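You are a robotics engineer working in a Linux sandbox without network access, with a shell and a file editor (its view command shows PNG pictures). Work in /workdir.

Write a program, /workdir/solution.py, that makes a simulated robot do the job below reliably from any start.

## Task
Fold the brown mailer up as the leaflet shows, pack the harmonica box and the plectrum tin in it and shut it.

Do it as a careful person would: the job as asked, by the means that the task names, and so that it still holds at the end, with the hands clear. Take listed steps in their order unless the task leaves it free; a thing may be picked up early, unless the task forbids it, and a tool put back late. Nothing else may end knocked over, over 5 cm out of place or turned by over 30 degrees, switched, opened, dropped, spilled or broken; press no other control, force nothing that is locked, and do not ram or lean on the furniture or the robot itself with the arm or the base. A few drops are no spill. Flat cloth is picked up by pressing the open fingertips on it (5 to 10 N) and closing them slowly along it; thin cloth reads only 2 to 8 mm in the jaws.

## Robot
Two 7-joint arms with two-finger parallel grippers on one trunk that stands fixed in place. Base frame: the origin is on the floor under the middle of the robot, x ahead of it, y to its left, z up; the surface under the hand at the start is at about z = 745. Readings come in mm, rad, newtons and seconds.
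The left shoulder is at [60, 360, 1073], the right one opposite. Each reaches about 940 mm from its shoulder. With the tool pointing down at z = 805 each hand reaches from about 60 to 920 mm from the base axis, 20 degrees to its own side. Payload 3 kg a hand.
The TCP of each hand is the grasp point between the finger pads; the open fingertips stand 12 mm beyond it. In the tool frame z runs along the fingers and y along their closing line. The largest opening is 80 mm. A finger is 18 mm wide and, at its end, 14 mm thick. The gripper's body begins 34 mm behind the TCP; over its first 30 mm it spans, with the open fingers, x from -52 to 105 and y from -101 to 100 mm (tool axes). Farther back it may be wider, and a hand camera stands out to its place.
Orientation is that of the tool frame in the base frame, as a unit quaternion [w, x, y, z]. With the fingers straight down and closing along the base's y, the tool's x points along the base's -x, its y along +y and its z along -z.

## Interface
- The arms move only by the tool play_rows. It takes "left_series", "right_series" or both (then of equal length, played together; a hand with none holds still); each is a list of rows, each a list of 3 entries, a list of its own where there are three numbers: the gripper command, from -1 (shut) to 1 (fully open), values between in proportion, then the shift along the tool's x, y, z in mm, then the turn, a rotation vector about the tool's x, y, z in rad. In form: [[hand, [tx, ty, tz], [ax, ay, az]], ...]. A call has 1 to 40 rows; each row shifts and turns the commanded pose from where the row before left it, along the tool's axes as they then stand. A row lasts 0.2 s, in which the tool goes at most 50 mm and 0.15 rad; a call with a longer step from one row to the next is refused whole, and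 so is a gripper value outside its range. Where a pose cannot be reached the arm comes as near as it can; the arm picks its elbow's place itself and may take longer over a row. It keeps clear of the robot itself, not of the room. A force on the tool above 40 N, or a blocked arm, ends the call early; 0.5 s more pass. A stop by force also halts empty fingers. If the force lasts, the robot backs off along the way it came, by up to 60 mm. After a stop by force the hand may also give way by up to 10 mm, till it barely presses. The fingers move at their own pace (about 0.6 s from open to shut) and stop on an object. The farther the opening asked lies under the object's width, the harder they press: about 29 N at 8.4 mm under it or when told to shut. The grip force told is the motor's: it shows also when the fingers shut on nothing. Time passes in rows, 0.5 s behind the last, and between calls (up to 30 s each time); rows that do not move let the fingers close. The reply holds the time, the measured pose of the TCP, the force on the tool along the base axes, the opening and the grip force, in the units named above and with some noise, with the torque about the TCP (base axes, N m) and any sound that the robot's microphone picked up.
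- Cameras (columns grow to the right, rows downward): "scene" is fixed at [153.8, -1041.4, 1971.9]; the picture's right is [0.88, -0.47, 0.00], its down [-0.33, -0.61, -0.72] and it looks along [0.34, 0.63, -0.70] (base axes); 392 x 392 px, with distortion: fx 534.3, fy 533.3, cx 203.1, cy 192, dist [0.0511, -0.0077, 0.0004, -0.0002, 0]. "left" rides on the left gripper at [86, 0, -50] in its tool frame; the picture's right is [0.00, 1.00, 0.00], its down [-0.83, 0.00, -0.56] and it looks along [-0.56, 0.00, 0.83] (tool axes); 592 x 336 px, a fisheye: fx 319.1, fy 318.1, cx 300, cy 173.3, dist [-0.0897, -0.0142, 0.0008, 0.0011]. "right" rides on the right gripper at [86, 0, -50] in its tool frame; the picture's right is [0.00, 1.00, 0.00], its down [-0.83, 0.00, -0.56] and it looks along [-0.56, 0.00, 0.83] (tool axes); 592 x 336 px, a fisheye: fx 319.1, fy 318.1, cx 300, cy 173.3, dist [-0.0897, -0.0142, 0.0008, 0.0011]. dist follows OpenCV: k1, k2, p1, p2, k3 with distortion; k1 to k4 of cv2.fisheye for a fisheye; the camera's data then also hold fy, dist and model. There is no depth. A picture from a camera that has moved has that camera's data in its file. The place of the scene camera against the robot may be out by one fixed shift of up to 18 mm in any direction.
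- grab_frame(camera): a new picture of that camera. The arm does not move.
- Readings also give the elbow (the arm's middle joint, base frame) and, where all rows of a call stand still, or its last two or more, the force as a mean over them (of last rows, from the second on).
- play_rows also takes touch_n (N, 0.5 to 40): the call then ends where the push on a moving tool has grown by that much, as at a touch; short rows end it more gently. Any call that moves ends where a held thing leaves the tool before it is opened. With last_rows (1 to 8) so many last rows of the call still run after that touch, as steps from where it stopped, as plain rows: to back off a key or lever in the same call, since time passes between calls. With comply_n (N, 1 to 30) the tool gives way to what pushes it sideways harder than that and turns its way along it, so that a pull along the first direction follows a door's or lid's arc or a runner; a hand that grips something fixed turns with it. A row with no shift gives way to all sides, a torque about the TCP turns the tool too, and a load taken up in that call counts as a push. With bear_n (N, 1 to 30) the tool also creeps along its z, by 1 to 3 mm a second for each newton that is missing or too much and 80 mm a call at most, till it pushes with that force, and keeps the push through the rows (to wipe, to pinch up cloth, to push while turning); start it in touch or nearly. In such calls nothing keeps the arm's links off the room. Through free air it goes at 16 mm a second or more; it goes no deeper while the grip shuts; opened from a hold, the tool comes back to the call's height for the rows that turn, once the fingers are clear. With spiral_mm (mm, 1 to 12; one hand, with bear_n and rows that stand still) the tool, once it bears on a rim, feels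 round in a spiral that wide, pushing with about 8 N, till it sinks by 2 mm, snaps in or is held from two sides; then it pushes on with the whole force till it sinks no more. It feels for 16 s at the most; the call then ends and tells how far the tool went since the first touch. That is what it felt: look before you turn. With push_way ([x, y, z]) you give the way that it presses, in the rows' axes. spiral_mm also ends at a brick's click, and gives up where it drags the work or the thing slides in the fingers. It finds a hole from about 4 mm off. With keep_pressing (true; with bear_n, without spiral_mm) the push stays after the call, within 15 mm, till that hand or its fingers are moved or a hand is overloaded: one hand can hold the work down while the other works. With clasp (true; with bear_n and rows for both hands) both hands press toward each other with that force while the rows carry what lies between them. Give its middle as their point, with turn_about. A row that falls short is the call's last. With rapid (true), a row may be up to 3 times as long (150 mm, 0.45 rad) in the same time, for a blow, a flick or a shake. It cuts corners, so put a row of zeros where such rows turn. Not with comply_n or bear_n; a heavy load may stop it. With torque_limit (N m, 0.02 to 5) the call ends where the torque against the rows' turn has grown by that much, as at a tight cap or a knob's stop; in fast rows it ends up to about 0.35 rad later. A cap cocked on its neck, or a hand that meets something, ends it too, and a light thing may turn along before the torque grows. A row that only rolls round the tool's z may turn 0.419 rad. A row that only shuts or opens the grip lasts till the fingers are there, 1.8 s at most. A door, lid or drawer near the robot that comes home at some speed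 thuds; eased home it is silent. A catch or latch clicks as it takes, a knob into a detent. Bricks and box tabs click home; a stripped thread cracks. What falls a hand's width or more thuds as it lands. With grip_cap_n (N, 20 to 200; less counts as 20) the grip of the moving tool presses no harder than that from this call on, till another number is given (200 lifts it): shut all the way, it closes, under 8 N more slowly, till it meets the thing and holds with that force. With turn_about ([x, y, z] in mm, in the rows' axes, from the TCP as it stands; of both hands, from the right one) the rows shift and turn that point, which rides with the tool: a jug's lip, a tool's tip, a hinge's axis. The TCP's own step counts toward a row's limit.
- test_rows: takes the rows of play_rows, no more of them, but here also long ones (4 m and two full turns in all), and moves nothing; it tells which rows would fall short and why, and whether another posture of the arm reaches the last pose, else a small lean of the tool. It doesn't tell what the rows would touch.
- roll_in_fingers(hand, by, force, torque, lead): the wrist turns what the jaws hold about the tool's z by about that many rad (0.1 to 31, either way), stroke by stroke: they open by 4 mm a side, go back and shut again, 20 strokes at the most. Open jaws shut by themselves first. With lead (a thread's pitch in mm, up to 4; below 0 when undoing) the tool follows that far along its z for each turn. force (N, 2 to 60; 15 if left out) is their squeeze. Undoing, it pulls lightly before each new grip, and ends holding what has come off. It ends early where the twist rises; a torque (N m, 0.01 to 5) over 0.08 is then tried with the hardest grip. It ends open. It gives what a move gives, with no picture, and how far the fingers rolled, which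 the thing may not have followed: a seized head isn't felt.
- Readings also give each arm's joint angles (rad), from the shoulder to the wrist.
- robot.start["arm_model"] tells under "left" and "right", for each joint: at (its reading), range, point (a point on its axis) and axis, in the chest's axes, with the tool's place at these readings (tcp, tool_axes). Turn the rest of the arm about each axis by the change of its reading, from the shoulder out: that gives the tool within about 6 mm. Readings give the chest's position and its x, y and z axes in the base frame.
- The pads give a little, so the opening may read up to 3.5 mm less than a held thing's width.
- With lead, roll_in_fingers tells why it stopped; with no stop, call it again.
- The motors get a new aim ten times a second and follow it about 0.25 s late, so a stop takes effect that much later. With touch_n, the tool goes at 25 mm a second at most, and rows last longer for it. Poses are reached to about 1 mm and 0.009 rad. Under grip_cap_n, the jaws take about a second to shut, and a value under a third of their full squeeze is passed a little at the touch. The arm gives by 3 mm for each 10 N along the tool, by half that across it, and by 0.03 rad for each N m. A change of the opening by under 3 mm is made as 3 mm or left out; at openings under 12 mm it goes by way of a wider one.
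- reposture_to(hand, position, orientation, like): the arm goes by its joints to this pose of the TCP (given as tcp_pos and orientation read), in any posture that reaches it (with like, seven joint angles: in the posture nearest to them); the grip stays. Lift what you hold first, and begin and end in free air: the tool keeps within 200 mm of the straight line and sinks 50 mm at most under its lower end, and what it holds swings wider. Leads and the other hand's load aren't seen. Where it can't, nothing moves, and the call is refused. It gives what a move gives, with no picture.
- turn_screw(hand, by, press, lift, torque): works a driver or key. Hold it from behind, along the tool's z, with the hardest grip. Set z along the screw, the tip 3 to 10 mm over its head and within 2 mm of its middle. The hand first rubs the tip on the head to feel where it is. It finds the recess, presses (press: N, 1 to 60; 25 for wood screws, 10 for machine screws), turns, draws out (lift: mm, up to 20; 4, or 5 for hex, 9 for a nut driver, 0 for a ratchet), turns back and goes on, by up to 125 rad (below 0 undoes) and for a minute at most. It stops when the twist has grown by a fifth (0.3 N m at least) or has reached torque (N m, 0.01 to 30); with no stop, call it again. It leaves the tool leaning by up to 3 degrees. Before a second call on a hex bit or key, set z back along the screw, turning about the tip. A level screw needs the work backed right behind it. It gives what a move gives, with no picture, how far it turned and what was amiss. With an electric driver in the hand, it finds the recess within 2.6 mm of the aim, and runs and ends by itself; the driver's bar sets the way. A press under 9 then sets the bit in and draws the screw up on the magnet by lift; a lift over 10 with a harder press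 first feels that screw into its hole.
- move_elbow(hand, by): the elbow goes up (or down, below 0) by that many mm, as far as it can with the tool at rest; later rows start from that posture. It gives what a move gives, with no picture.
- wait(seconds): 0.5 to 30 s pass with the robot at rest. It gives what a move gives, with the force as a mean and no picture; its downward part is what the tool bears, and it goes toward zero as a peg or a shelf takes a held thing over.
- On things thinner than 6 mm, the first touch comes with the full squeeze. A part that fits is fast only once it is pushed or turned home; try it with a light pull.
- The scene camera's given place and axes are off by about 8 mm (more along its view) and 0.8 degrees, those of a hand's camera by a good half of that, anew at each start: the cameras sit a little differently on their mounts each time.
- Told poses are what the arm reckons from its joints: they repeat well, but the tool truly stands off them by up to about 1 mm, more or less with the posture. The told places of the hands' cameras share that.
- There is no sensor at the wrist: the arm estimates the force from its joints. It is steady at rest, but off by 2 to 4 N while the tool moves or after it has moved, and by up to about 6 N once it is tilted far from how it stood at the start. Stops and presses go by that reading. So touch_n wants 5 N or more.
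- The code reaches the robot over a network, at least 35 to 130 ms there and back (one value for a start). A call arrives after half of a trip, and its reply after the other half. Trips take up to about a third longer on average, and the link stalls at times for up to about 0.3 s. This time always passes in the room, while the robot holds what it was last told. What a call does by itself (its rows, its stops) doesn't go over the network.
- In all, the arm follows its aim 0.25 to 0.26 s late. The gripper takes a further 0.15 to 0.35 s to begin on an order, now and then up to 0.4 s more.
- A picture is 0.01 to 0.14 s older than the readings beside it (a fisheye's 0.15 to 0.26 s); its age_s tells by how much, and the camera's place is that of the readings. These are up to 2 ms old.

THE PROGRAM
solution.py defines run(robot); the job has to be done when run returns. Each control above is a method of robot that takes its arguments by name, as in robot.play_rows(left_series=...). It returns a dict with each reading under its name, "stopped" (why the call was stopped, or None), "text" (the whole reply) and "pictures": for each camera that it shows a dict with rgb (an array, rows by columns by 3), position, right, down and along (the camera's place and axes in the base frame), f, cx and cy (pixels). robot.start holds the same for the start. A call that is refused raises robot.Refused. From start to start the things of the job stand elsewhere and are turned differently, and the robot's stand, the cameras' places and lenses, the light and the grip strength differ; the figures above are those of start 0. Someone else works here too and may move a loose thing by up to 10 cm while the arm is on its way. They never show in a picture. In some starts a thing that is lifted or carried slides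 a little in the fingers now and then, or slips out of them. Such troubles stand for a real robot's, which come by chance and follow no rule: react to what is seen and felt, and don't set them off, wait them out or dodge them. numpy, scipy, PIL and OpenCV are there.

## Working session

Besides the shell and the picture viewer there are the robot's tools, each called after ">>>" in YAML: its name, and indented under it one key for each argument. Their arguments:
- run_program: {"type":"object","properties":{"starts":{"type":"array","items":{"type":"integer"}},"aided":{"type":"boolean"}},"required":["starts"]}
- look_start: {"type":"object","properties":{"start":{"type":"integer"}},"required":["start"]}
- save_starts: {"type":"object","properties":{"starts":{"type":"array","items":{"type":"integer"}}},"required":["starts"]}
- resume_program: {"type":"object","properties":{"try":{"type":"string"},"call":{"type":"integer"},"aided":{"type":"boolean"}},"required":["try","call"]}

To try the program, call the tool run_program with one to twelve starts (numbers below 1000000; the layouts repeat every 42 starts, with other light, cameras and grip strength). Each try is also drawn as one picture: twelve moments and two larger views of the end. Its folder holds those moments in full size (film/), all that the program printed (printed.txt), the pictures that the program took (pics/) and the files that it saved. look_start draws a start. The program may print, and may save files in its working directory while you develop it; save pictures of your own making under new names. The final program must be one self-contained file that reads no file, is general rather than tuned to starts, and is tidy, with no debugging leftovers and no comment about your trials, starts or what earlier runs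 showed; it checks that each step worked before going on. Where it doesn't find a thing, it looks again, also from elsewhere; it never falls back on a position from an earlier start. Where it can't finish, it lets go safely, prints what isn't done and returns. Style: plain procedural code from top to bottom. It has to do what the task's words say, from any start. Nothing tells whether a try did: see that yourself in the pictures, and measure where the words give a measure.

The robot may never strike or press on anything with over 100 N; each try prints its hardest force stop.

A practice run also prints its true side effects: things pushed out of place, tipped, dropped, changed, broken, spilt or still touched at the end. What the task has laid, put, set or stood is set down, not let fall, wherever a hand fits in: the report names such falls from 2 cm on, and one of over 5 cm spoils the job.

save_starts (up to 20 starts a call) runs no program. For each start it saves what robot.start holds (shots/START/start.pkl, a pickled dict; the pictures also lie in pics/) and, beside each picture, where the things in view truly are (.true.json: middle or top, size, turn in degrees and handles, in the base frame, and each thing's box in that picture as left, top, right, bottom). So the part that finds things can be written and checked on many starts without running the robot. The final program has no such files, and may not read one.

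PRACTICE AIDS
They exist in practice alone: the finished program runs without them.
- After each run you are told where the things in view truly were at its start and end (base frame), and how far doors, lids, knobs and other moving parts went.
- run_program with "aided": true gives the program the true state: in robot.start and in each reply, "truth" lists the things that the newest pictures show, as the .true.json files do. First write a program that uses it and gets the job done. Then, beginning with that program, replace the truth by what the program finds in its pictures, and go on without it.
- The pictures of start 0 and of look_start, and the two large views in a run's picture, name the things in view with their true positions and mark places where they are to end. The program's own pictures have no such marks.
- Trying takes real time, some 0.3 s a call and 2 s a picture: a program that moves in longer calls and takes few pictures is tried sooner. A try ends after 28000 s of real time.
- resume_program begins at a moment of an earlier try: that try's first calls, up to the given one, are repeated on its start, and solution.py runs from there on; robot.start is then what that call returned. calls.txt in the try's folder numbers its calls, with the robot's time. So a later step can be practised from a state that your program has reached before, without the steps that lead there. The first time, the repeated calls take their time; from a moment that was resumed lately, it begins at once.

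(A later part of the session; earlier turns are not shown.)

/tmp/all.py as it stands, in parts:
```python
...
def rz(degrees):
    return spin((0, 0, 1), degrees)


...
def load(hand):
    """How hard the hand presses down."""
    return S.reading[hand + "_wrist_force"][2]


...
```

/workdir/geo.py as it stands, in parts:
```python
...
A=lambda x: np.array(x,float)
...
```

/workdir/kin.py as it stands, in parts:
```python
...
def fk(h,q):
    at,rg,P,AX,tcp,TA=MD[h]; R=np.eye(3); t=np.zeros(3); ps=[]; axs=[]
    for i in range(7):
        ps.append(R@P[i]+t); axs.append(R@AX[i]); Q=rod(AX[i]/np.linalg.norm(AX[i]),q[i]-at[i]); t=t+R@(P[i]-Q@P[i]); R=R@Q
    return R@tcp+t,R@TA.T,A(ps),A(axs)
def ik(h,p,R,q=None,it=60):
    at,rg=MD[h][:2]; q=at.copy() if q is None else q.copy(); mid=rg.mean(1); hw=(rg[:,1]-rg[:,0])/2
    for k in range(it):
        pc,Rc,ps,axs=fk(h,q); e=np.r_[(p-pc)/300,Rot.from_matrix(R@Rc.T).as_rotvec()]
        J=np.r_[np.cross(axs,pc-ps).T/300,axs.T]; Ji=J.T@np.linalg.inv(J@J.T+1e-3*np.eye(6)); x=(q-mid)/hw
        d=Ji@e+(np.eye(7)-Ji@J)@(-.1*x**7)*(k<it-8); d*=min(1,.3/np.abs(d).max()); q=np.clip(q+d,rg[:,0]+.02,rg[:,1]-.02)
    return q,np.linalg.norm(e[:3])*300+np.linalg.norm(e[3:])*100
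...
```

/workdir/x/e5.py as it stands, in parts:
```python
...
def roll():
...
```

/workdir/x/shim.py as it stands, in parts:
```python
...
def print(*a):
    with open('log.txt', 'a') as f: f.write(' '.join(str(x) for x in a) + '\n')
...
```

```bash
cd /workdir; cat > /tmp/b.py <<'E'
import pickle,glob,re,sys,numpy as np
from scipy.spatial.transform import Rotation as Rot
for d in sorted(glob.glob('runs/%s*'%sys.argv[1])):
    log=open(d+'/log.txt').read(); m=re.search(r'(\d+) \d+s hold_leaning_front',log)
    if not m: continue
    a=int(m.group(1)); rec=pickle.load(open(d+'/rec.pkl','rb')); print(d)
    rows=[e for e in rec if a-1<=e['call']<=a+26]
    out={k:[] for k in ('call','B','lbe','F','X','Z','face','Fz','rt','tilt')}
    for e in rows:
        T=e['T']; m=T['brown mailer']; Q=Rot.from_euler('z',m['yaw'],degrees=True).as_matrix(); r=e['r']
        R=Q.T@Rot.from_quat(np.roll(r['left_orientation'],-1)).as_matrix(); p=Q.T@(np.array(r['left_tcp_pos'])-[*m['centre'][:2],745])
        for k,v in zip(out,(e['call']-a,T['back wall']['now'],T['left back ear']['now'],T['front wall']['now'],p[0],p[2],90-np.degrees(np.arcsin(R[1,2])),r['left_wrist_force'][2],T['right wall top']['now'],m['tilt'])): out[k].append(v)
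    for k,v in out.items(): print('%5s'%k,' '.join('%3.0f'%x for x in v))
E
python3 /tmp/b.py 057
```

```text
runs/057_start420
 call  -1   0   1   3   4   5   6   9  10  11  12  13  14  15  16  17  18  19  20  21  22  23  24  25  26
    B  53  53  53  91  91  91  91  92  92  91  91  91  91  91  91  91  87  86  86  86  87  88  88  88  88
  lbe  91  91  91  91  91  91  91  90  90  90  91  91  90  90  90  90  89  88  88  88  88  88  88  88  88
    F  69  81  81  82  92  92  92  90  90  91  92  92  91  91  91  91  91  91  91  91  91  91  91  91  91
    X -64 -64 -64 -64 -64 -64 -64 -69 -70 -64 -64 -64 -64 -64 -63 -64 -63 -64 -63 -64 -64 -64 -64 -64 -64
    Z  31  33  33  33  35  35  35  39  39  34  34  34  34  34  35  35  34  34  34  33  33  34  33  33  33
 face  82  82  82  82  93  93  93  93  93  93  93  93  93  93  93  93  92  92  91  92  92  92  92  92  92
   Fz   1   4   5   5   5   5   6   5   5   6   5   6   6   6   6   6   5   4   4   4   4   4   4   4   4
   rt   0  -0  -0  -0  -0  -0  -0  -0  -1  10   6   4  74  76  76  74  74  72  68  64  81  80  80  89  88
 tilt   0   0   0   0   1   1   1  15  14   0   1   1   0   0   1   1   0   0   0   0   0   0   0   0   0
runs/057_start421
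 call  -1   0   1   3   4   5   6   9  10  11  12  13  14  15  16  17  18  19  20  21  22  23  24  25  26
    B  55  55  55  91  91  91  91  92  92  92  92  91  91  91  91  91  85  85  84  84  84  84  82  82  82
  lbe  88  88  88  88  88  88  88  87  87  85  85  85  84  84  84  84  84  83  83  83  83  83  82  82  82
    F  75  81  82  82  92  92  92  91  91  91  92  92  91  91  91  91  91  91  91  91  91  91  91  91  91
    X -65 -65 -64 -64 -64 -64 -64 -70 -71 -63 -63 -64 -64 -65 -64 -63 -64 -63 -64 -64 -64 -64 -64 -64 -64
    Z  32  33  33  33  35  35  35  40  40  34  34  34  34  34  34  34  33  33  34  33  33  33  33  33  33
 face  82  82  82  82  93  93  93  93  93  93  93  93  93  93  93  93  92  92  92  92  92  92  92  92  92
   Fz   3   4   4   4   5   8   8   7   7   7   4   5   5   6   6   6   5   6   4   4   3   4   4   4   4
   rt  -0  -0  -0  -0  -0  -0  -0  -0  -1  11   7   5  72  77  76  74  74  74  68  61  70  69  70  69  69
 tilt   0   0   0   0   1   1   1  15  15   0   0   0   0   0   0   0   0   0   1   0   0   0   0   0   0
runs/057_start424
 call  -1   0   1   3   4   5   6   9  10  11  12  13  14  15  16  17  18  19  20  21  22  23  24  25  26
    B  52  52  52  91  91  91  91  92  92  92  92  90  91  91  91  91  85  84  84  84  87  88  88  88  88
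  lbe  88  88  88  88  88  88  88  87  87  85  84  84  84  84  84  84  83  83  83  83  83  83  83  83  83
    F  75  81  81  81  92  92  92  91  91  91  92  92  91  91  91  91  91  91  91  91  91  91  91  91  91
    X -63 -63 -64 -64 -63 -63 -63 -70 -70 -64 -63 -63 -63 -63 -63 -63 -63 -63 -63 -63 -63 -63 -63 -63 -63
    Z  33  33  33  33  34  34  34  40  40  34  34  34  34  34  34  34  34  34  34  34  34  34  34  34  34
 face  82  81  82  82  93  93  93  93  93  93  93  93  93  93  93  93  92  92  92  92  92  92  92  92  92
   Fz   4   5   5   5   7   7   7   6   6   7   6   6   5   5   5   5   4   4   4   5   4   5   4   4   5
   rt  -0  -0  -0  -0  -0  -0  -0  -0  -1  11   7   5  70  71  72  73  73  71  66  61  81  79  79  88  87
 tilt   0   0   0   0   0   0   0  15  15   0   0   0   0   0   0   0   0   0   0   0   0   0   0   0   0
runs/057_start425
 call  -1   0   1   3   4   5   6   9  10  11  12  13  14  15  16  17  18  19  20  21  22  23  24  25  26
    B  51  51  51  91  91  91  91  92  92  92  92  91  91  91  91  91  89  88  86  86  86  88  88  88  88
  lbe  88  88  88  88  88  89  89  87  87  88  90  90  90  90  90  89  90  88  88  88  88  88  88  88  88
    F  74  81  82  82  92  92  92  90  90  90  91  91  91  91  91  91  91  91  91  91  91  91  91  91  91
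    X -65 -65 -64 -64 -65 -65 -65 -72 -70 -65 -64 -65 -65 -65 -65 -65 -65 -65 -66 -65 -65 -65 -65 -65 -65
    Z  33  34  34  34  35  35  35  40  40  35  35  35  35  35  35  35  34  34  34  34  34  34  34  34  34
 face  82  82  82  82  93  93  93  93  93  93  93  93  93  93  93  93  92  92  92  92  92  92  92  92  92
   Fz   6   5   6   7   8   7   7   8   8   9   8   8   7   7   7   8   6   4   6   6   6   6   6   6   7
   rt  -0  -0  -0  -0  -0  -0  -0  -0  -1  12  12  10  75  84  84  84  84  84  70  70  80  80  81  89  88
 tilt   0   0   0   0   1   1   1  15  14   1   1   1   1   1   1   1   0   0   0   0   0   0   0   0   0
runs/057_start426
 call  -1   0   1   3   4   5   6   9  10  11  12  13  14  15  16  17  18  19  20  21  22  23  24  25  26
    B  50  50  50  91  91  91  91  92  92  92  92  91  91  91  91  91  88  87  86  86  87  88  88  88  88
  lbe  88  88  88  88  88  88  88  88  87  87  88  88  88  88  88  88  88  88  88  87  87  87  87  87  87
    F  76  81  82  82  92  92  92  90  91  91  92  92  91  91  91  91  91  91  91  91  91  91  91  91  91
    X -65 -65 -65 -64 -64 -65 -65 -71 -70 -64 -64 -64 -64 -64 -64 -64 -64 -65 -65 -65 -65 -65 -65 -65 -65
    Z  33  33  33  33  35  35  35  40  39  35  35  35  35  35  35  35  34  34  34  34  34  34  34  34  34
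 face  82  82  82  82  93  93  93  93  93  93  93  93  93  93  93  93  92  92  92  92  92  92  92  92  92
   Fz   2   5   5   3   6   7   7   6   6   7   4   4   4   3   4   5   5   5   5   4   4   4   4   4   5
   rt  -0  -0  -0  -0  -0  -0  -0  -0  -1  11   8   6  73  74  75  69  69  69  66  61  81  80  80  89  88
 tilt   0   0   0   0   1   1   1  15  14   1   1   1   1   1   1   1   0   0   0   0   0   0   0   0   0
runs/057_start428
 call  -1   0   1   3   4   5   6   9  10  11  12  13  14  15  16  17  18  19  20  21  22  23  24  25  26
    B  52  52  52  91  91  91  91  91  91  91  91  90  90  91  91  90  87  86  86  86  86  86  86  86  86
  lbe  88  88  88  88  88  88  88  88  87  88  89  89  89  89  89  89  88  87  87  87  86  86  86  86  86
    F  72  81  81  82  92  92  92  90  90  91  92  92  91  91  91  91  91  91  91  91  91  91  91  91  91
    X -65 -64 -65 -65 -65 -64 -64 -70 -71 -64 -64 -64 -65 -65 -65 -64 -64 -65 -64 -64 -64 -65 -65 -65 -65
    Z  32  33  33  33  35  35  35  39  39  35  35  35  34  34  34  34  33  33  34  33  33  33  33  33  33
 face  82  82  82  82  93  93  93  93  93  93  93  93  93  93  93  93  92  92  92  92  92  92  92  92  92
   Fz  -1   2   3   3   6   6   6   4   6   7   7   7   5   5   5   5   5   5   5   5   5   6   5   5   5
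   rt   0   0   0   0   0   0   0  -0   0  12  10   8  74  77  77  69  68  68  68  61  66  69  70  69  69
 tilt   0   0   0   0   1   1   1  14  14   1   1   1   0   0   1   1   0   0   0   0   0   0   0   0   0
runs/057_start448
 call  -1   0   1   3   4   5   6   9  10  11  12  13  14  15  16  17  18  19  20  21  22  23  24  25  26
    B  51  51  51  91  91  91  91  92  91  92  92  91  91  91  91  91  88  87  86  86  87  88  88  88  88
  lbe  88  88  88  88  88  88  88  88  88  87  89  89  89  89  89  89  89  88  88  88  88  88  88  88  88
    F  76  81  82  82  92  92  92  90  90  91  91  91  91  91  91  91  91  91  91  91  91  91  91  91  91
    X -65 -65 -65 -66 -66 -66 -66 -72 -71 -66 -65 -66 -66 -66 -66 -66 -65 -65 -66 -66 -66 -66 -66 -66 -66
    Z  33  34  34  34  35  35  35  40  39  35  35  35  35  35  35  35  34  34  34  34  34  34  34  34  34
 face  82  82  82  82  93  93  93  93  93  93  93  93  93  93  93  93  92  92  92  92  92  92  92  92  92
   Fz   4   6   6   6   8   7   7   8   8   8   8   8   8   6   8   8   6   6   6   6   6   6   7   5   6
   rt  -0  -0  -0  -0  -0  -0  -0  -0  -1  12   8   6  71  72  70  71  71  68  68  61  80  80  80  88  87
 tilt   0   0   0   0   1   1   1  15  14   1   1   1   1   1   1   1   0   0   0   0   0   0   0   0   0
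runs/057_start459
 call  -1   0   1   3   4   5   6   9  10  11  12  13  14  15  16  17  18  19  20  21  22  23  24  25  26
    B  52  52  52  91  91  91  91  91  91  91  91  90  90  90  90  90  82  82  82  82  82  82  82  82  82
  lbe  87  87  87  87  87  87  87  85  86  84  83  83  82  82  82  82  82  82  82  82  82  82  82  82  82
    F  74  81  82  82  92  92  92  90  90  91  92  92  91  91  91  91  91  91  91  91  91  91  91  91  91
    X -64 -64 -63 -64 -64 -64 -64 -70 -69 -63 -64 -64 -64 -64 -64 -64 -64 -63 -64 -63 -63 -63 -63 -64 -64
    Z  33  33  33  33  34  34  34  40  40  34  34  34  34  34  34  34  34  34  34  34  34  34  34  34  34
 face  82  82  82  82  93  93  93  93  93  93  93  93  93  93  93  93  92  92  92  92  92  92  92  92  92
   Fz   2   4   3   6   5   6   6   5   6   6   6   6   5   5   5   5   4   4   4   3   3   3   3   3   2
   rt  -0  -0  -0  -0  -0  -0  -0  -0  -1  12   6   5  70  70  72  72  72  69  67  61  67  66  69  69  69
 tilt   0   0   0   0   0   0   0  15  15   0   0   0   0   0   0   0   0   0   0   0   0   0   0   0   0
```

```bash
cd /workdir; for r in 050 052 053 054 055; do echo == $r; grep -n "facing=9" runs/${r}_*/solution.py | cut -c1-200; grep -v "^####" runs/${r}_*/log.txt | sed -n 1,22p | cut -c1-150; done
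```

```text
== 050
1121:    move(hold=[front_hold(92, speed=30), front_hold(92, facing=94.5, speed=15)], rest=1)
1196:        move(hold=front_hold(91, facing=91.3, speed=15), rest=1)        # leaning in, the front wall would be in the way
102 237s hold_leaning_front |l w2.8 |r F1,-2,16 e0,2,6 > F=82 B=52 lfe=79 lbe=88 rfe=77 rbe=90
107 254s straighten_walls |l F-2,1,6 w2.8 > F=92 B=91
      seen ok 0.04 -0.7,-1.3,-0.5 B 92/91
114 269s raise_side_wall |l F-2,1,7 e0,1,3 w2.8 > rfe=89 ro=81 rt=18 ri=6
116 272s   . |l F-1,1,6 w2.8 > B=84 ro=84 rt=14
117 273s   . |l F0,0,6 w2.8 > ro=90 rt=22
118 274s   . |l w2.8 > rt=49 ri=12
119 275s   . |l w2.8 > rt=79
120 277s   . |l w2.8 > rt=88 ri=30
121 278s   . |l w2.8 |r w40.1 > ri=45
122 279s   . |l w2.8 > rt=92 ri=53
123 281s   . |l F-4,0,6 w2.8 > ri=63
124 282s   . |l w2.8 |r w19.9 > rt=89 ri=76
124 282s roll_inner_wall |l w2.8 |r w19.9
125 284s   . |l w2.8 > lbe=85 ri=72
126 286s   . |l w2.8 |r F-1,2,6 w12.8 > rt=67 ri=113
127 288s   . |l F-2,0,6 w2.8 |r F4,0,8 w8.9 > rt=60 ri=120
128 291s   . |l w2.8 |r F8,-1,28 e1,1,11 w8.9
129 292s   . |l F-3,0,8 w2.8 > rt=71 ri=104
130 295s   . |l w2.8 |r F6,-4,26 e-1,0,11
131 296s   . |l F-2,1,7 w2.8 > ri=96
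132 298s   . |l F-2,0,6 w2.8 |r w12.5 > rt=64 ri=116
== 052
1136:    move(hold=[front_hold(92, speed=30), front_hold(92, facing=94.5, speed=15)], rest=1)
1211:        move(hold=front_hold(91, facing=91.3, speed=15), rest=1)        # leaning in, the front wall would be in the way
102 237s hold_leaning_front |l w2.9 |r F1,-1,15 e0,2,6 > F=81 B=52 lfe=79 lbe=88 rfe=77 rbe=90
107 254s straighten_walls |l F-1,-1,6 e0,1,3 w2.9 > F=92 B=91
      seen ok 0.04 -0.5,-1.4,0.4 B 92/91
114 269s raise_side_wall |l F-1,0,6 e0,1,3 w2.9 > rfe=89 ro=85 rt=9 ri=5
116 272s   . |l F-3,3,7 w2.9 > B=83
117 272s   . |l F-2,2,7 w2.9 > ro=90 rt=19 ri=12
118 273s   . |l F-3,2,7 w2.9 > rt=49
119 275s   . |l F-2,2,6 w2.9 > rt=77
120 276s   . |l F-2,1,7 w2.9 > rt=85 ri=34
121 277s   . |l F-3,0,8 w2.9 |r F4,0,6 w40.3 > rt=89 ri=46
122 278s   . |l F-2,2,6 w2.9 > ri=56
123 279s   . |l F-3,1,7 w2.9 > ri=67
124 280s   . |l F-1,2,6 w2.9 |r w20.1 > ri=74
124 280s roll_inner_wall |l F-1,2,6 w2.9 |r w20.1
   125 lean         tip [83.5  4.3 25.8] F [-3.1  0.4  0.1] w 32.0 gf 0.7 o 89.0 t 89.6 i 74.6 tab 64.1,3.7 B 84
   126 pinch        tip [87.4  4.5 26.3] F [1.3 0.5 4.2] w 13.3 gf 22.2 o 90.4 t 69.1 i 110.9 tab 81.9,3.1 B 83
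   127 up 7.5       tip [84.8  4.6 25.7] F [ 1.5  1.1 -0.5] w 9.3 gf 11.6 o 90.2 t 68.8 i 111.2 tab 81.9,3.1 B 83
   128 g 14.0       tip [83.8  3.9 25.5] F [-2.7 -0.   0.5] w 14.5 gf 0.5 o 89.5 t 71.5 i 102.3 tab 74.9,3.4 B 82
   129 g 8.8        tip [85.1  1.7 25.8] F [0.9 0.6 0.1] w 9.2 gf 36.3 o 90.2 t 69.0 i 111.0 tab 81.9,3.1 B 82
   130 g 14.0       tip [83.8  2.5 25.7] F [-1.7 -0.  -0.9] w 14.3 gf 0.7 o 89.6 t 70.3 i 104.0 tab 75.5,3.4 B 82
   131 g 8.0        tip [85.   2.  25.9] F [3.4 0.8 0.7] w 9.3 gf 17.6 o 90.1 t 69.4 i 110.6 tab 81.9,3.1 B 82
   132 g 14.0       tip [83.9  1.4 25.8] F [-1.2  0.2  0.5] w 14.4 gf 0.7 o 89.6 t 70.1 i 104.2 tab 75.5,3.4 B 82
== 053
1136:    move(hold=[front_hold(92, speed=30), front_hold(92, facing=94.5, speed=15)], rest=1)
1221:        move(hold=front_hold(91, facing=91.3, speed=15), rest=1)        # leaning in, the front wall would be in the way
102 237s hold_leaning_front |l w2.9 |r F0,-2,16 e-1,2,6 > F=81 B=52 lfe=79 lbe=88 rfe=77 rbe=90
107 254s straighten_walls |l F-1,-1,7 e0,1,3 w2.9 > F=92 B=91
      seen ok 0.06 0.2,-0.5,0.1 B 91/91
114 269s raise_side_wall |l F-3,2,5 w2.9 > rfe=89 ro=85 rt=10 ri=6
120 278s FAILED the inner wall is jammed |l F4,2,6 w2.9 |r F-10,-2,13 e-6,-1,6 w32.5 > B=72 ro=89 rt=33 ri=112 M3,0,0 y0 t0
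roll_inner_wall:1186 < fold_side_wall:1222 < fold_side_walls:1415 < run:1584
== 054
1136:    move(hold=[front_hold(92, speed=30), front_hold(92, facing=94.5, speed=15)], rest=1)
1222:        move(hold=front_hold(91, facing=92, speed=15), rest=1)      # leaning in, the front wall would be in the way
102 237s hold_leaning_front |l w2.9 |r F1,-2,16 e0,2,6 > F=81 B=52 lfe=79 lbe=88 rfe=77 rbe=90
107 254s straighten_walls |l F-2,-1,6 w2.9 > F=92 B=91
      seen ok 0.06 -0.8,-0.9,-0.6 B 92/91
114 269s raise_side_wall |l F-3,2,6 e0,1,3 w2.9 > rfe=89 ro=86 rt=9 ri=6
   !! call 119 ['stopped in row 3 (right hand): the held thing left the tool; the commanded pose is now the measured one']
122 282s roll_inner_wall |l F-2,-2,9 e0,2,3 w2.9 > B=88 ro=89 rt=70 ri=99
   127 (11, 7)      z 21.0 Fz 24 w 9.5 gf 15 o 90 t 79 i 101 tab 82.0,2.0 B 86
   !! call 128 ['heard: click, click']
   129 (16, 14.5)   z 20.6 Fz 11 w 14.5 gf 0 o 90 t 79 i 100 tab 80.8,2.0 B 88
   130 (12, 14.5)   z 19.7 Fz 15 w 14.5 gf 0 o 90 t 88 i 92 tab 82.0,1.0 B 88
132 300s latch_inner_wall |l F-4,0,6 w2.9 > rt=87 ri=92
      seen ok 0.08 0.3,-1.3,-0.9 
137 312s hold_upright_front- |l F-2,-1,7 w2.9 |r w2.9
140 319s free_card- |r w2.9
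146 331s raise_side_wall- |r w2.9 > lfe=89 lo=87 lt=6 li=5
151 340s roll_inner_wall- |l w20.9 |r w2.9 > lt=93 li=70
   !! call 155 ['heard: click, click']
   155 (11, 7)      z 20.7 Fz 25 w 9.5 gf 14 o 90 t 83 i 97 tab 82.0,1.6 B 89
   157 (16, 14.5)   z 20.4 Fz 12 w 14.5 gf 0 o 90 t 86 i 93 tab 80.7,1.2 B 89
   158 (12, 14.5)   z 20.0 Fz 21 w 14.5 gf 0 o 90 t 90 i 91 tab 81.9,0.8 B 89
160 358s latch_inner_wall- |r w2.9 > lo=90 lt=90 li=90
      seen ok 0.04 0.2,-2.2,0.0 
== 055
1140:    move(hold=[front_hold(92, speed=30), front_hold(92, facing=94.5, speed=15)], rest=1)
1226:        move(hold=front_hold(91, facing=92, speed=15), rest=1)      # leaning in, the front wall would be in the way
102 237s hold_leaning_front |l w2.9 |r F1,-2,16 e0,2,6 > F=81 B=52 lfe=79 lbe=88 rfe=77 rbe=90
107 254s straighten_walls |l F-2,-1,6 w2.9 > F=92 B=91
      seen ok 0.06 -0.8,-0.9,-0.6 B 92/91
114 269s raise_side_wall |l F-3,-1,7 e-1,1,3 w2.9 > rfe=89 ro=85 rt=9 ri=6
119 277s roll_inner_wall |l F-1,0,8 e0,1,3 w2.9 > ro=89 rt=74 ri=94
   124 (11, 7)      z 21.0 Fz 25 w 9.3 gf 14 o 90 t 77 i 103 tab 82.0,2.2 B 85
   !! call 125 ['heard: click, click']
   126 (16, 14.5)   z 20.6 Fz 12 w 14.4 gf 0 o 90 t 80 i 100 tab 80.7,1.9 B 88
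   127 (12, 14.5)   z 19.6 Fz 17 w 14.4 gf 0 o 90 t 88 i 93 tab 82.0,1.0 B 88
129 296s latch_inner_wall |l F-3,-1,8 w2.9 > B=88 rt=87
      seen ok 0.09 1.0,-1.0,-0.8 
134 309s hold_upright_front- |l w2.9 |r w2.9
137 315s free_card- |r w2.9
143 328s raise_side_wall- |r w2.9 > lfe=89 lo=86 lt=6 li=6
148 336s roll_inner_wall- |l w21.2 |r w2.9 > lo=89 lt=96 li=65
   !! call 151 ['heard: click, click']
   152 (11, 7)      z 21.0 Fz 26 w 9.3 gf 16 o 90 t 82 i 99 tab 82.0,1.7 B 89
   154 (16, 14.5)   z 20.3 Fz 10 w 14.4 gf 0 o 90 t 88 i 91 tab 80.7,0.9 B 89
   155 (12, 14.5)   z 20.1 Fz 21 w 14.4 gf 0 o 90 t 90 i 90 tab 80.8,0.8 B 89
157 355s latch_inner_wall- |r w2.9 > lt=90 li=90
      seen ok 0.04 -0.4,-2.3,0.2 
166 375s fold_wing- |r w2.9 > B=91 lw=94
```

```bash
cd /workdir; cat > /tmp/sw.py <<'E'
import sys; sys.path.insert(0,'/workdir')
from kin import *
import pickle
rec=pickle.load(open('/workdir/runs/057_start426/rec.pkl','rb'))
e=[e for e in rec if e['call']==177][0]; q0=A(e['r']['right_joint angles']); p0,R0,_,_=fk('right',q0)
O=A([488,-1,745.]);Q=rz(-89)
q1,err=ik('right',O+Q@A([270,0,180+12]),R0,A([0.1,0.15,0.1,2,0,1,0.2]))
print(q0,q1,err)
for t in np.linspace(0,1,9):
    p,R,_,_=fk('right',q0+t*(q1-q0)); print(np.round(Q.T@(p-O)),np.round(Q.T@R[:,2],2),np.round(Q.T@R[:,1],2))
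E
python3 /tmp/sw.py
```

```text
[-1.405  1.037  1.649  2.468 -1.162  1.204  0.984] [ 0.09819154 -0.0962355   0.10535034  2.57271385  0.02209914  0.66373375
  0.1617637 ] 2.575682292553972e-13
[262.   1. 181.] [-0.  0. -1.] [-1.   -0.01  0.  ]
[235. -46. 117.] [ 0.05 -0.2  -0.98] [-0.99 -0.13 -0.02]
[232. -84.  74.] [ 0.12 -0.34 -0.93] [-0.98 -0.19 -0.05]
[ 245. -105.   50.] [ 0.18 -0.42 -0.89] [-0.97 -0.21 -0.09]
[ 262. -106.   44.] [ 0.21 -0.44 -0.87] [-0.97 -0.19 -0.13]
[276. -90.  57.] [ 0.21 -0.4  -0.89] [-0.98 -0.15 -0.16]
[283. -62.  87.] [ 0.17 -0.31 -0.93] [-0.98 -0.09 -0.15]
[280. -29. 133.] [ 0.1  -0.17 -0.98] [-0.99 -0.04 -0.1 ]
[270.   0. 192.] [-0.  0. -1.] [-1.   -0.01  0.  ]
```

```bash
cd /workdir; for d in runs/049_* runs/048_*; do echo == $d $(grep -c "in the way" $d/solution.py) $(grep -o "facing=9[0-9.]*" $d/solution.py); grep -h "straighten\|roll_inner_wall \|latch_inner_wall \|FAILED\|click" $d/log.txt | cut -c1-150 | head -6; done; python3 /tmp/b.py 049 | grep -v "tilt\|Fz\|  Z"
```

```text
== runs/049_start182 0 facing=94.5
141 327s straighten_walls |l F1,-1,9 w3.0 > F=92 B=91
157 352s roll_inner_wall |l w3.0
177 392s FAILED the tabs of the right inner wall do not click home |l w3.0
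== runs/049_start190 0 facing=94.5
131 315s straighten_walls |l F1,2,6 w2.8 > F=92 B=91
147 341s roll_inner_wall |l F1,1,8 e1,1,4 w2.8
167 384s FAILED the tabs of the right inner wall do not click home |l e1,1,4 w2.8
== runs/049_start195 0 facing=94.5
107 255s straighten_walls |l F-1,0,6 w2.8 > F=92 B=91
123 280s roll_inner_wall |l F0,2,7 e0,1,3 w2.8
143 320s FAILED the tabs of the right inner wall do not click home |l e0,0,4 w2.8
== runs/049_start207 0 facing=94.5
97 202s FAILED the right front ear does not stay folded |l F-2,-5,18 e0,0,6 M1,3,1 y0 t0
== runs/049_start45 0 facing=94.5
134 307s straighten_walls |l w2.8 > F=92 B=91
150 334s roll_inner_wall |l F3,-2,6 e1,1,3 w2.8
170 373s FAILED the tabs of the right inner wall do not click home |l F1,-1,8 w2.8 |r e6,1,-10
== runs/048_start128 0 facing=95
121 287s straighten_walls |l F-1,-1,8 e0,1,3 w2.8 > F=92 B=91
128 301s FAILED a move was cut short: stopped in row 11 (right hand): the force on the tool passed its limit at 45 N (the readings are from after the 
== runs/048_start133 0 facing=95
105 268s straighten_walls |l F1,-1,9 e1,1,3 w2.8 > F=92 B=90
112 283s FAILED a move was cut short: stopped in row 11 (right hand): the force on the tool passed its limit at 50 N (the readings are from after the 
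== runs/048_start137 0 facing=95
132 336s straighten_walls |l F-1,1,9 e0,1,3 w2.7 > F=92 B=90
144 361s FAILED the inner wall is jammed |l F7,1,2 w3.1 |r F-18,-1,21 e-9,-2,11 w35.7 > ro=89 rt=27 ri=110
== runs/048_start140 0 facing=95
160 364s straighten_walls |l F0,-1,7 e0,0,3 w3.0 > F=92 B=90
172 388s roll_inner_wall |l F1,-2,7 e0,0,3 w3.0 |r F-5,-1,3 > ro=89 rt=74 ri=96
186 416s FAILED the tabs of the right inner wall do not click home |l e0,0,3 w3.0 > rt=41 ri=100
== runs/048_start148 0 facing=95
105 268s straighten_walls |l e0,0,3 w2.9 > F=92 B=90
112 282s FAILED a move was cut short: stopped in row 11 (right hand): the force on the tool passed its limit at 45 N (the readings are from after the 
== runs/048_start152 0 facing=95
122 291s straighten_walls |l F0,-1,9 e0,1,3 w2.8 > F=92 B=91
129 306s FAILED a move was cut short: stopped in row 11 (right hand): the force on the tool passed its limit at 49 N (the readings are from after the 
== runs/048_start165 0 facing=95
260 498s FAILED the front does not stay folded
== runs/048_start324 0 facing=95
142 332s straighten_walls |l F0,1,7 w2.9 > F=92 B=91
154 355s roll_inner_wall |l F0,1,8 e0,1,3 w2.9 > L=4 rfe=72 ro=2
168 381s FAILED the tabs of the right inner wall do not click home |l e0,1,4 w2.9 > B=69 lbe=82 rfe=68
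runs/049_start182
 call  -1   0   1   3   4   5   6   9  10  11  12  13  14  15  16  17  18  19  20  21  22  23  24  25  26
    B  51  51  52  91  91  91  91  92  91  91  91  90  90  90  90  90  90  90  90  90  90  90  90  90  90
  lbe  87  87  87  87  87  87  87  85  85  84  83  83  83  83  83  83  83  83  83  82  82  82  81  81  81
    F  76  82  82  82  92  92  92  90  91  91  92  92  92  92  92  91  91  91  91  91  91  91  91  91  91
    X -64 -64 -65 -64 -64 -64 -64 -70 -70 -65 -64 -64 -64 -64 -64 -64 -64 -64 -64 -64 -65 -65 -65 -65 -65
 face  82  82  82  82  93  93  93  93  93  93  93  93  93  93  93  93  93  93  93  93  93  93  93  93  93
   rt  -0  -0  -0  -0  -0  -0  -0  -0  -1  12  14  13  21  49  67  71  74  75  76  74  73  67  60  61  68
runs/049_start190
 call  -1   0   1   3   4   5   6   9  10  11  12  13  14  15  16  17  18  19  20  21  22  23  24  25  26
    B  53  52  52  91  91  91  91  92  92  91  91  88  88  88  88  88  88  88  88  88  88  88  88  88  88
  lbe  88  88  88  88  88  88  88  88  88  87  87  87  87  86  86  86  86  87  87  87  87  86  86  86  86
    F  73  81  82  82  92  92  92  91  91  91  91  91  91  91  91  91  91  91  91  91  91  91  91  91  91
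    X -65 -66 -65 -64 -65 -65 -65 -71 -71 -65 -66 -66 -65 -65 -65 -65 -66 -66 -65 -66 -65 -65 -65 -65 -65
 face  82  82  82  82  93  93  93  93  93  93  93  93  93  93  92  93  93  93  93  93  93  93  93  92  92
   rt  -0   0   0   0   0   0   0   0  -1  11  16  13  20  47  67  74  79  78  77  74  74  65  60  60  70
runs/049_start195
 call  -1   0   1   3   4   5   6   9  10  11  12  13  14  15  16  17  18  19  20  21  22  23  24  25  26
    B  52  52  52  91  91  91  91  92  92  91  91  89  89  89  89  89  89  89  89  89  89  89  89  89  89
  lbe  88  88  88  88  88  88  88  87  87  87  88  88  88  87  87  87  87  87  87  87  87  87  87  87  87
    F  74  81  82  82  92  92  92  90  91  91  91  92  92  92  92  91  91  91  91  91  91  91  91  91  91
    X -65 -65 -65 -65 -65 -65 -65 -71 -71 -65 -66 -66 -66 -66 -66 -66 -65 -65 -65 -65 -65 -65 -65 -66 -65
 face  82  82  82  82  93  93  93  93  93  93  93  93  93  93  93  93  93  93  93  93  93  93  93  92  93
   rt  -0   0   0   0   0   0   0   0  -1  12  20  16  22  48  66  71  77  77  76  74  73  63  59  60  70
runs/049_start45
 call  -1   0   1   3   4   5   6   9  10  11  12  13  14  15  16  17  18  19  20  21  22  23  24  25  26
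    B  52  52  52  91  91  91  91  92  92  92  92  90  90  90  90  91  91  91  91  91  91  91  91  91  91
  lbe  88  88  88  88  88  88  88  87  87  87  87  87  87  87  87  87  87  87  87  87  87  87  87  87  87
    F  75  82  82  82  92  92  92  90  90  91  92  92  92  92  92  91  91  91  91  91  91  91  91  91  91
    X -65 -65 -65 -65 -65 -65 -65 -71 -71 -66 -66 -65 -65 -65 -65 -65 -65 -65 -65 -65 -65 -65 -65 -65 -65
 face  82  82  82  82  93  93  93  93  93  93  93  93  93  93  93  93  93  93  93  93  93  93  93  92  93
   rt  -0   0   0   0   0   0   0   0  -1  11   8   6  20  50  67  70  72  76  79  79  78  68  60  65  67
```

```bash
cd /workdir; for p in "420 217" "425 202" "428 244" "426 177" "424 220" "448 226"; do set -- $p; ./rc 057_start$1 $2 $(($2+3)) j | cut -c1-190 | sed 's/ l(.*\] r/ r/' ; done; cat dry.py | head -70
```

```text
frame [520.  -1. 745.] -87.0
217 496s r(263,-3,171)w30[-1.3  0.3  1.5  2.4 -0.5  0.7  0.5] M0,0,1 y-87 t0 lfe=90 li=91 lt=89 lo=90 ri=92 rt=88 ro=90 lbe=90 F=90 rb
219 503s r(115,129,102)w80 F-4,-2,-5[-0.1  0.7  0.2  1.8  1.3  1.1 -2.5] M0,0,1 y-87 t0 
220 506s r(63,65,102)w80 F-3,-4,-3[-0.   0.6  0.3  2.   1.4  1.1 -2.6] M1,-5,16 y-90 t10 li=88 lt=93 rw=107 lw=109
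frame [488.  44. 745.] -89.0
202 465s r(262,-4,171)w30[-1.3  1.   1.6  2.4 -1.2  1.2  1.1] M0,0,1 y-89 t0 rbe=90 B=90 li=90 lfe=90 lt=90 lw=94 lo=90 ri=92 rt=88 ro=90
204 473s r(116,129,102)w80[ 0.3  0.6 -0.1  2.   1.6  1.2 -2.6] M0,0,1 y-89 t0 
205 475s r(62,66,102)w80 F4,-4,1[ 0.3  0.6 -0.   2.1  1.7  1.1 -2.6] M-2,-4,13 y-92 t8 rw=108 li=87 lt=93 lw=113
frame [481.  -7. 745.] -87.0
244 546s r(261,-4,170)w30[-1.4  1.1  1.7  2.5 -1.2  1.2  1. ] M0,0,1 y-87 t0 ri=92 rt=88 ro=90 rfe=90 rbe=90 li=90 lbe=90 lt=90 lw=94 l
246 554s r(115,129,102)w80[ 0.1  0.6  0.   2.   1.4  1.2 -2.6] M0,0,1 y-87 t0 
247 557s r(62,66,101)w80[ 0.1  0.5  0.1  2.2  1.6  1.1 -2.7] M0,-5,16 y-91 t10 li=87 lt=93 lw=112 rw=107
frame [488.  -1. 745.] -89.0
177 411s r(262,2,170)w30[-1.4  1.   1.6  2.5 -1.2  1.2  1. ] M0,0,1 y-89 t0 ri=92 rt=88 ro=90 li=91 rfe=90 lbe=90 rbe=90 lt=89 lw=93 F=90
179 419s r(114,133,102)w80[ 0.1  0.6  0.1  2.   1.4  1.2 -2.6] M2,7,1 y-84 t0 
180 422s r(62,69,102)w80[ 0.1  0.5  0.1  2.1  1.6  1.1 -2.7] M6,-2,4 y-90 t2 rw=130 L=-3
frame [484.   1. 745.] -88.0
220 487s r(264,-1,170)w30[-1.4  1.   1.7  2.5 -1.1  1.2  1. ] M0,0,2 y-88 t0 li=85 lt=95 lbe=90 lw=99 lo=90 rt=87 ri=92 ro=90 rfe=90 rbe
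222 495s r(117,130,102)w80[ 0.1  0.6  0.1  2.   1.4  1.2 -2.6] M0,0,2 y-88 t0 
223 498s r(63,67,102)w80[ 0.1  0.5  0.1  2.2  1.6  1.1 -2.7] M0,-2,6 y-89 t3 rw=118
frame [488.   2. 745.] -90.0
226 513s r(260,-2,170)w30[-1.4  1.1  1.7  2.5 -1.2  1.2  1. ] M0,0,1 y-90 t0 B=90 rbe=90 lfe=90 li=91 lt=88 lo=90 lw=94 lbe=90 ro=90 rt=
228 522s r(114,131,102)w80[ 0.2  0.6 -0.1  2.   1.5  1.2 -2.6] M0,0,1 y-90 t0 
229 524s r(61,67,102)w80[ 0.3  0.5  0.   2.2  1.7  1.1 -2.7] M2,-4,4 y-93 t2 rw=130 L=-3
"""dry.py [layout ...] | place=x,y : kinematic dry run of the final program with stand-in vision"""
import sys,os,glob,traceback; sys.path.insert(0,'/workdir'); os.chdir('/tmp')
from kin import *
import geo
def segd(a,b,c,d):
    t=np.linspace(0,1,6)[:,None]; return np.linalg.norm((a+t*(b-a))[:,None]-(c+t*(d-c))[None],axis=-1).min()
class Fake:
    class Refused(Exception): pass
    def __init__(s):
        s.q={h:MD[h][0].copy() for h in MD}; s.P={h:fk(h,s.q[h])[:2] for h in MD}; s.g={h:80 for h in MD}; s.t=0; s.w={}; s.start=s.rep()
    def rep(s):
        r=dict(time_s=s.t,heard='click, click',stopped=None,text='')
        for h in MD:
            q=Rot.from_matrix(s.P[h][1]).as_quat(); r.update({h+'_tcp_pos':s.P[h][0],h+'_orientation':np.roll(q,1),h+'_wrist_force':[0,0,0],h+'_grip_width':max(3,s.g[h])})
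        return r
    def reposture_to(s,hand,position,orientation,like):
        s.P[hand]=(A(position),Rot.from_quat(np.roll(orientation,-1)).as_matrix()); s.q[hand]=ik(hand,*s.P[hand],A(like))[0]; return s.rep()
    def play_rows(s,**k):
        rows={h:k[h+'_series'] for h in MD if h+'_series' in k}; s.t+=.6
        st=[f for f in traceback.extract_stack()[:-2] if f.filename=='prog' and f.name not in ('move','play','move_hand')]; where='%s%s:%d'%(st[-1].name,'-'*(ns['S'].side<0),st[-1].lineno)
        def rec(kind,v,lim,x=''):
            if v<lim and v<s.w.get((where,kind),(1e9,))[0]: s.w[where,kind]=(v,x,i)
        for i in range(len(next(iter(rows.values())))):
            s.t+=.2
            for h in rows:
                g,d,a=rows[h][i]; assert np.linalg.norm(d)<=50 and np.linalg.norm(a)<=.15 and abs(g)<=1,where
                p,R=s.P[h]; s.P[h]=(p+R@A(d),R@Rot.from_rotvec(a).as_matrix()); s.g[h]=round(40*g+40)
                s.q[h],e=ik(h,*s.P[h],s.q[h],10); rg=MD[h][1]; m=np.minimum(s.q[h]-rg[:,0],rg[:,1]-s.q[h])
                rec(h[0]+'j',m.min(),.08,m.argmin()+1); rec('err',-e,-4,h[0])
            pts={h:fk(h,s.q[h])[2] for h in MD}
            rec('wrists',np.linalg.norm(pts['left'][5]-pts['right'][5]),250); rec('armz',min(pts[h][5][2] for h in MD)-745,130)
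            if np.linalg.norm(s.P['left'][0]-s.P['right'][0])<260: rec('hands',geo.handgap(*[(*s.P[h],s.g[h]) for h in MD]),6)
        return s.rep()
src=''.join(open(f).read() for f in sorted(glob.glob('/workdir/p/[0-9]_*.py'))); open('/tmp/all.py','w').write(src)
L=pickle.load(open('/workdir/layouts.pkl','rb'))
for arg in sys.argv[1:]:
    ns={}; exec(compile(src,'prog','exec'),ns); S=ns['S']; n,*opt=arg.split(','); n,*xy=n.split(':'); T=L[int(n)]; G=ns['GRID']
    g=lambda k:dict(x=T[k]['centre'][0],y=T[k]['centre'][1],yaw=T[k]['yaw'])
    edge,left=pickle.load(open('/workdir/tables.pkl','rb'))[int(n)]
    def survey():
        S.mailer=g('brown mailer'); S.items={k:g(k) for k in ns['SIZES']}; S.edge=edge; S.top=(G[...,0]>edge)&(G[...,1]<left)
        lf=T.get('leaflet'); lf=dict(x=lf['centre'][0],y=lf['centre'][1],yaw=lf['yaw']) if lf and 'centre' in lf else dict(x=edge+562,y=left-320,yaw=-90)
        S.clutter=ns['cover']([ns['placed'](lf,ns['rectangle'](-210,210,-97,97))])|S.top&(G[...,1]<left-765)
        S.place=dict(x=max(456,np.clip(480,edge+90,edge+170)),y=np.clip(0,left-380,left-300),yaw=-90); S.place.update(zip('xy',map(float,xy))); S.edge=min(edge,S.place['x']-90) if xy else edge; print('##',arg,edge,left,list(S.place.values()))
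    def push(start,end,c,f=ns['push_blank']): f(start,end,c); S.mailer=dict(end); print('  push',np.round(list(end.values())),c)
    def park(name,spot,f=ns['park']): print('  park',name,spot); f(name,spot)
    ns.update(push_blank=push,park=park,shoot=lambda h:None,update_items=lambda v:None,find_blank=lambda v:S.mailer,track=lambda v,c:True,find_item=lambda n,v,z=0:dict(S.items[n]),has_item=lambda n:True,
              bear_down=lambda f:ns['move'](hold=ns['by'](ns['holder'](),(0,0,-7))),look_inside=lambda n,c=[0]:(ns['move'](ns['at']((45,0,200),ns['aim'](0,-12),jaw=80)),c.append(0),(0,30*(len(c)>2),0))[-1])
    ns['STEPS']=((survey,''),(ns['lay_out'],'')) if opt else ((survey,''),)+ns['STEPS'][1:]
    rb=Fake(); ns['run'](rb); print('  %.0fs'%rb.t,'; '.join('%s %s%s=%.2f@%d'%(w,k,x,v,i) for (w,k),(v,x,i) in rb.w.items()))
```

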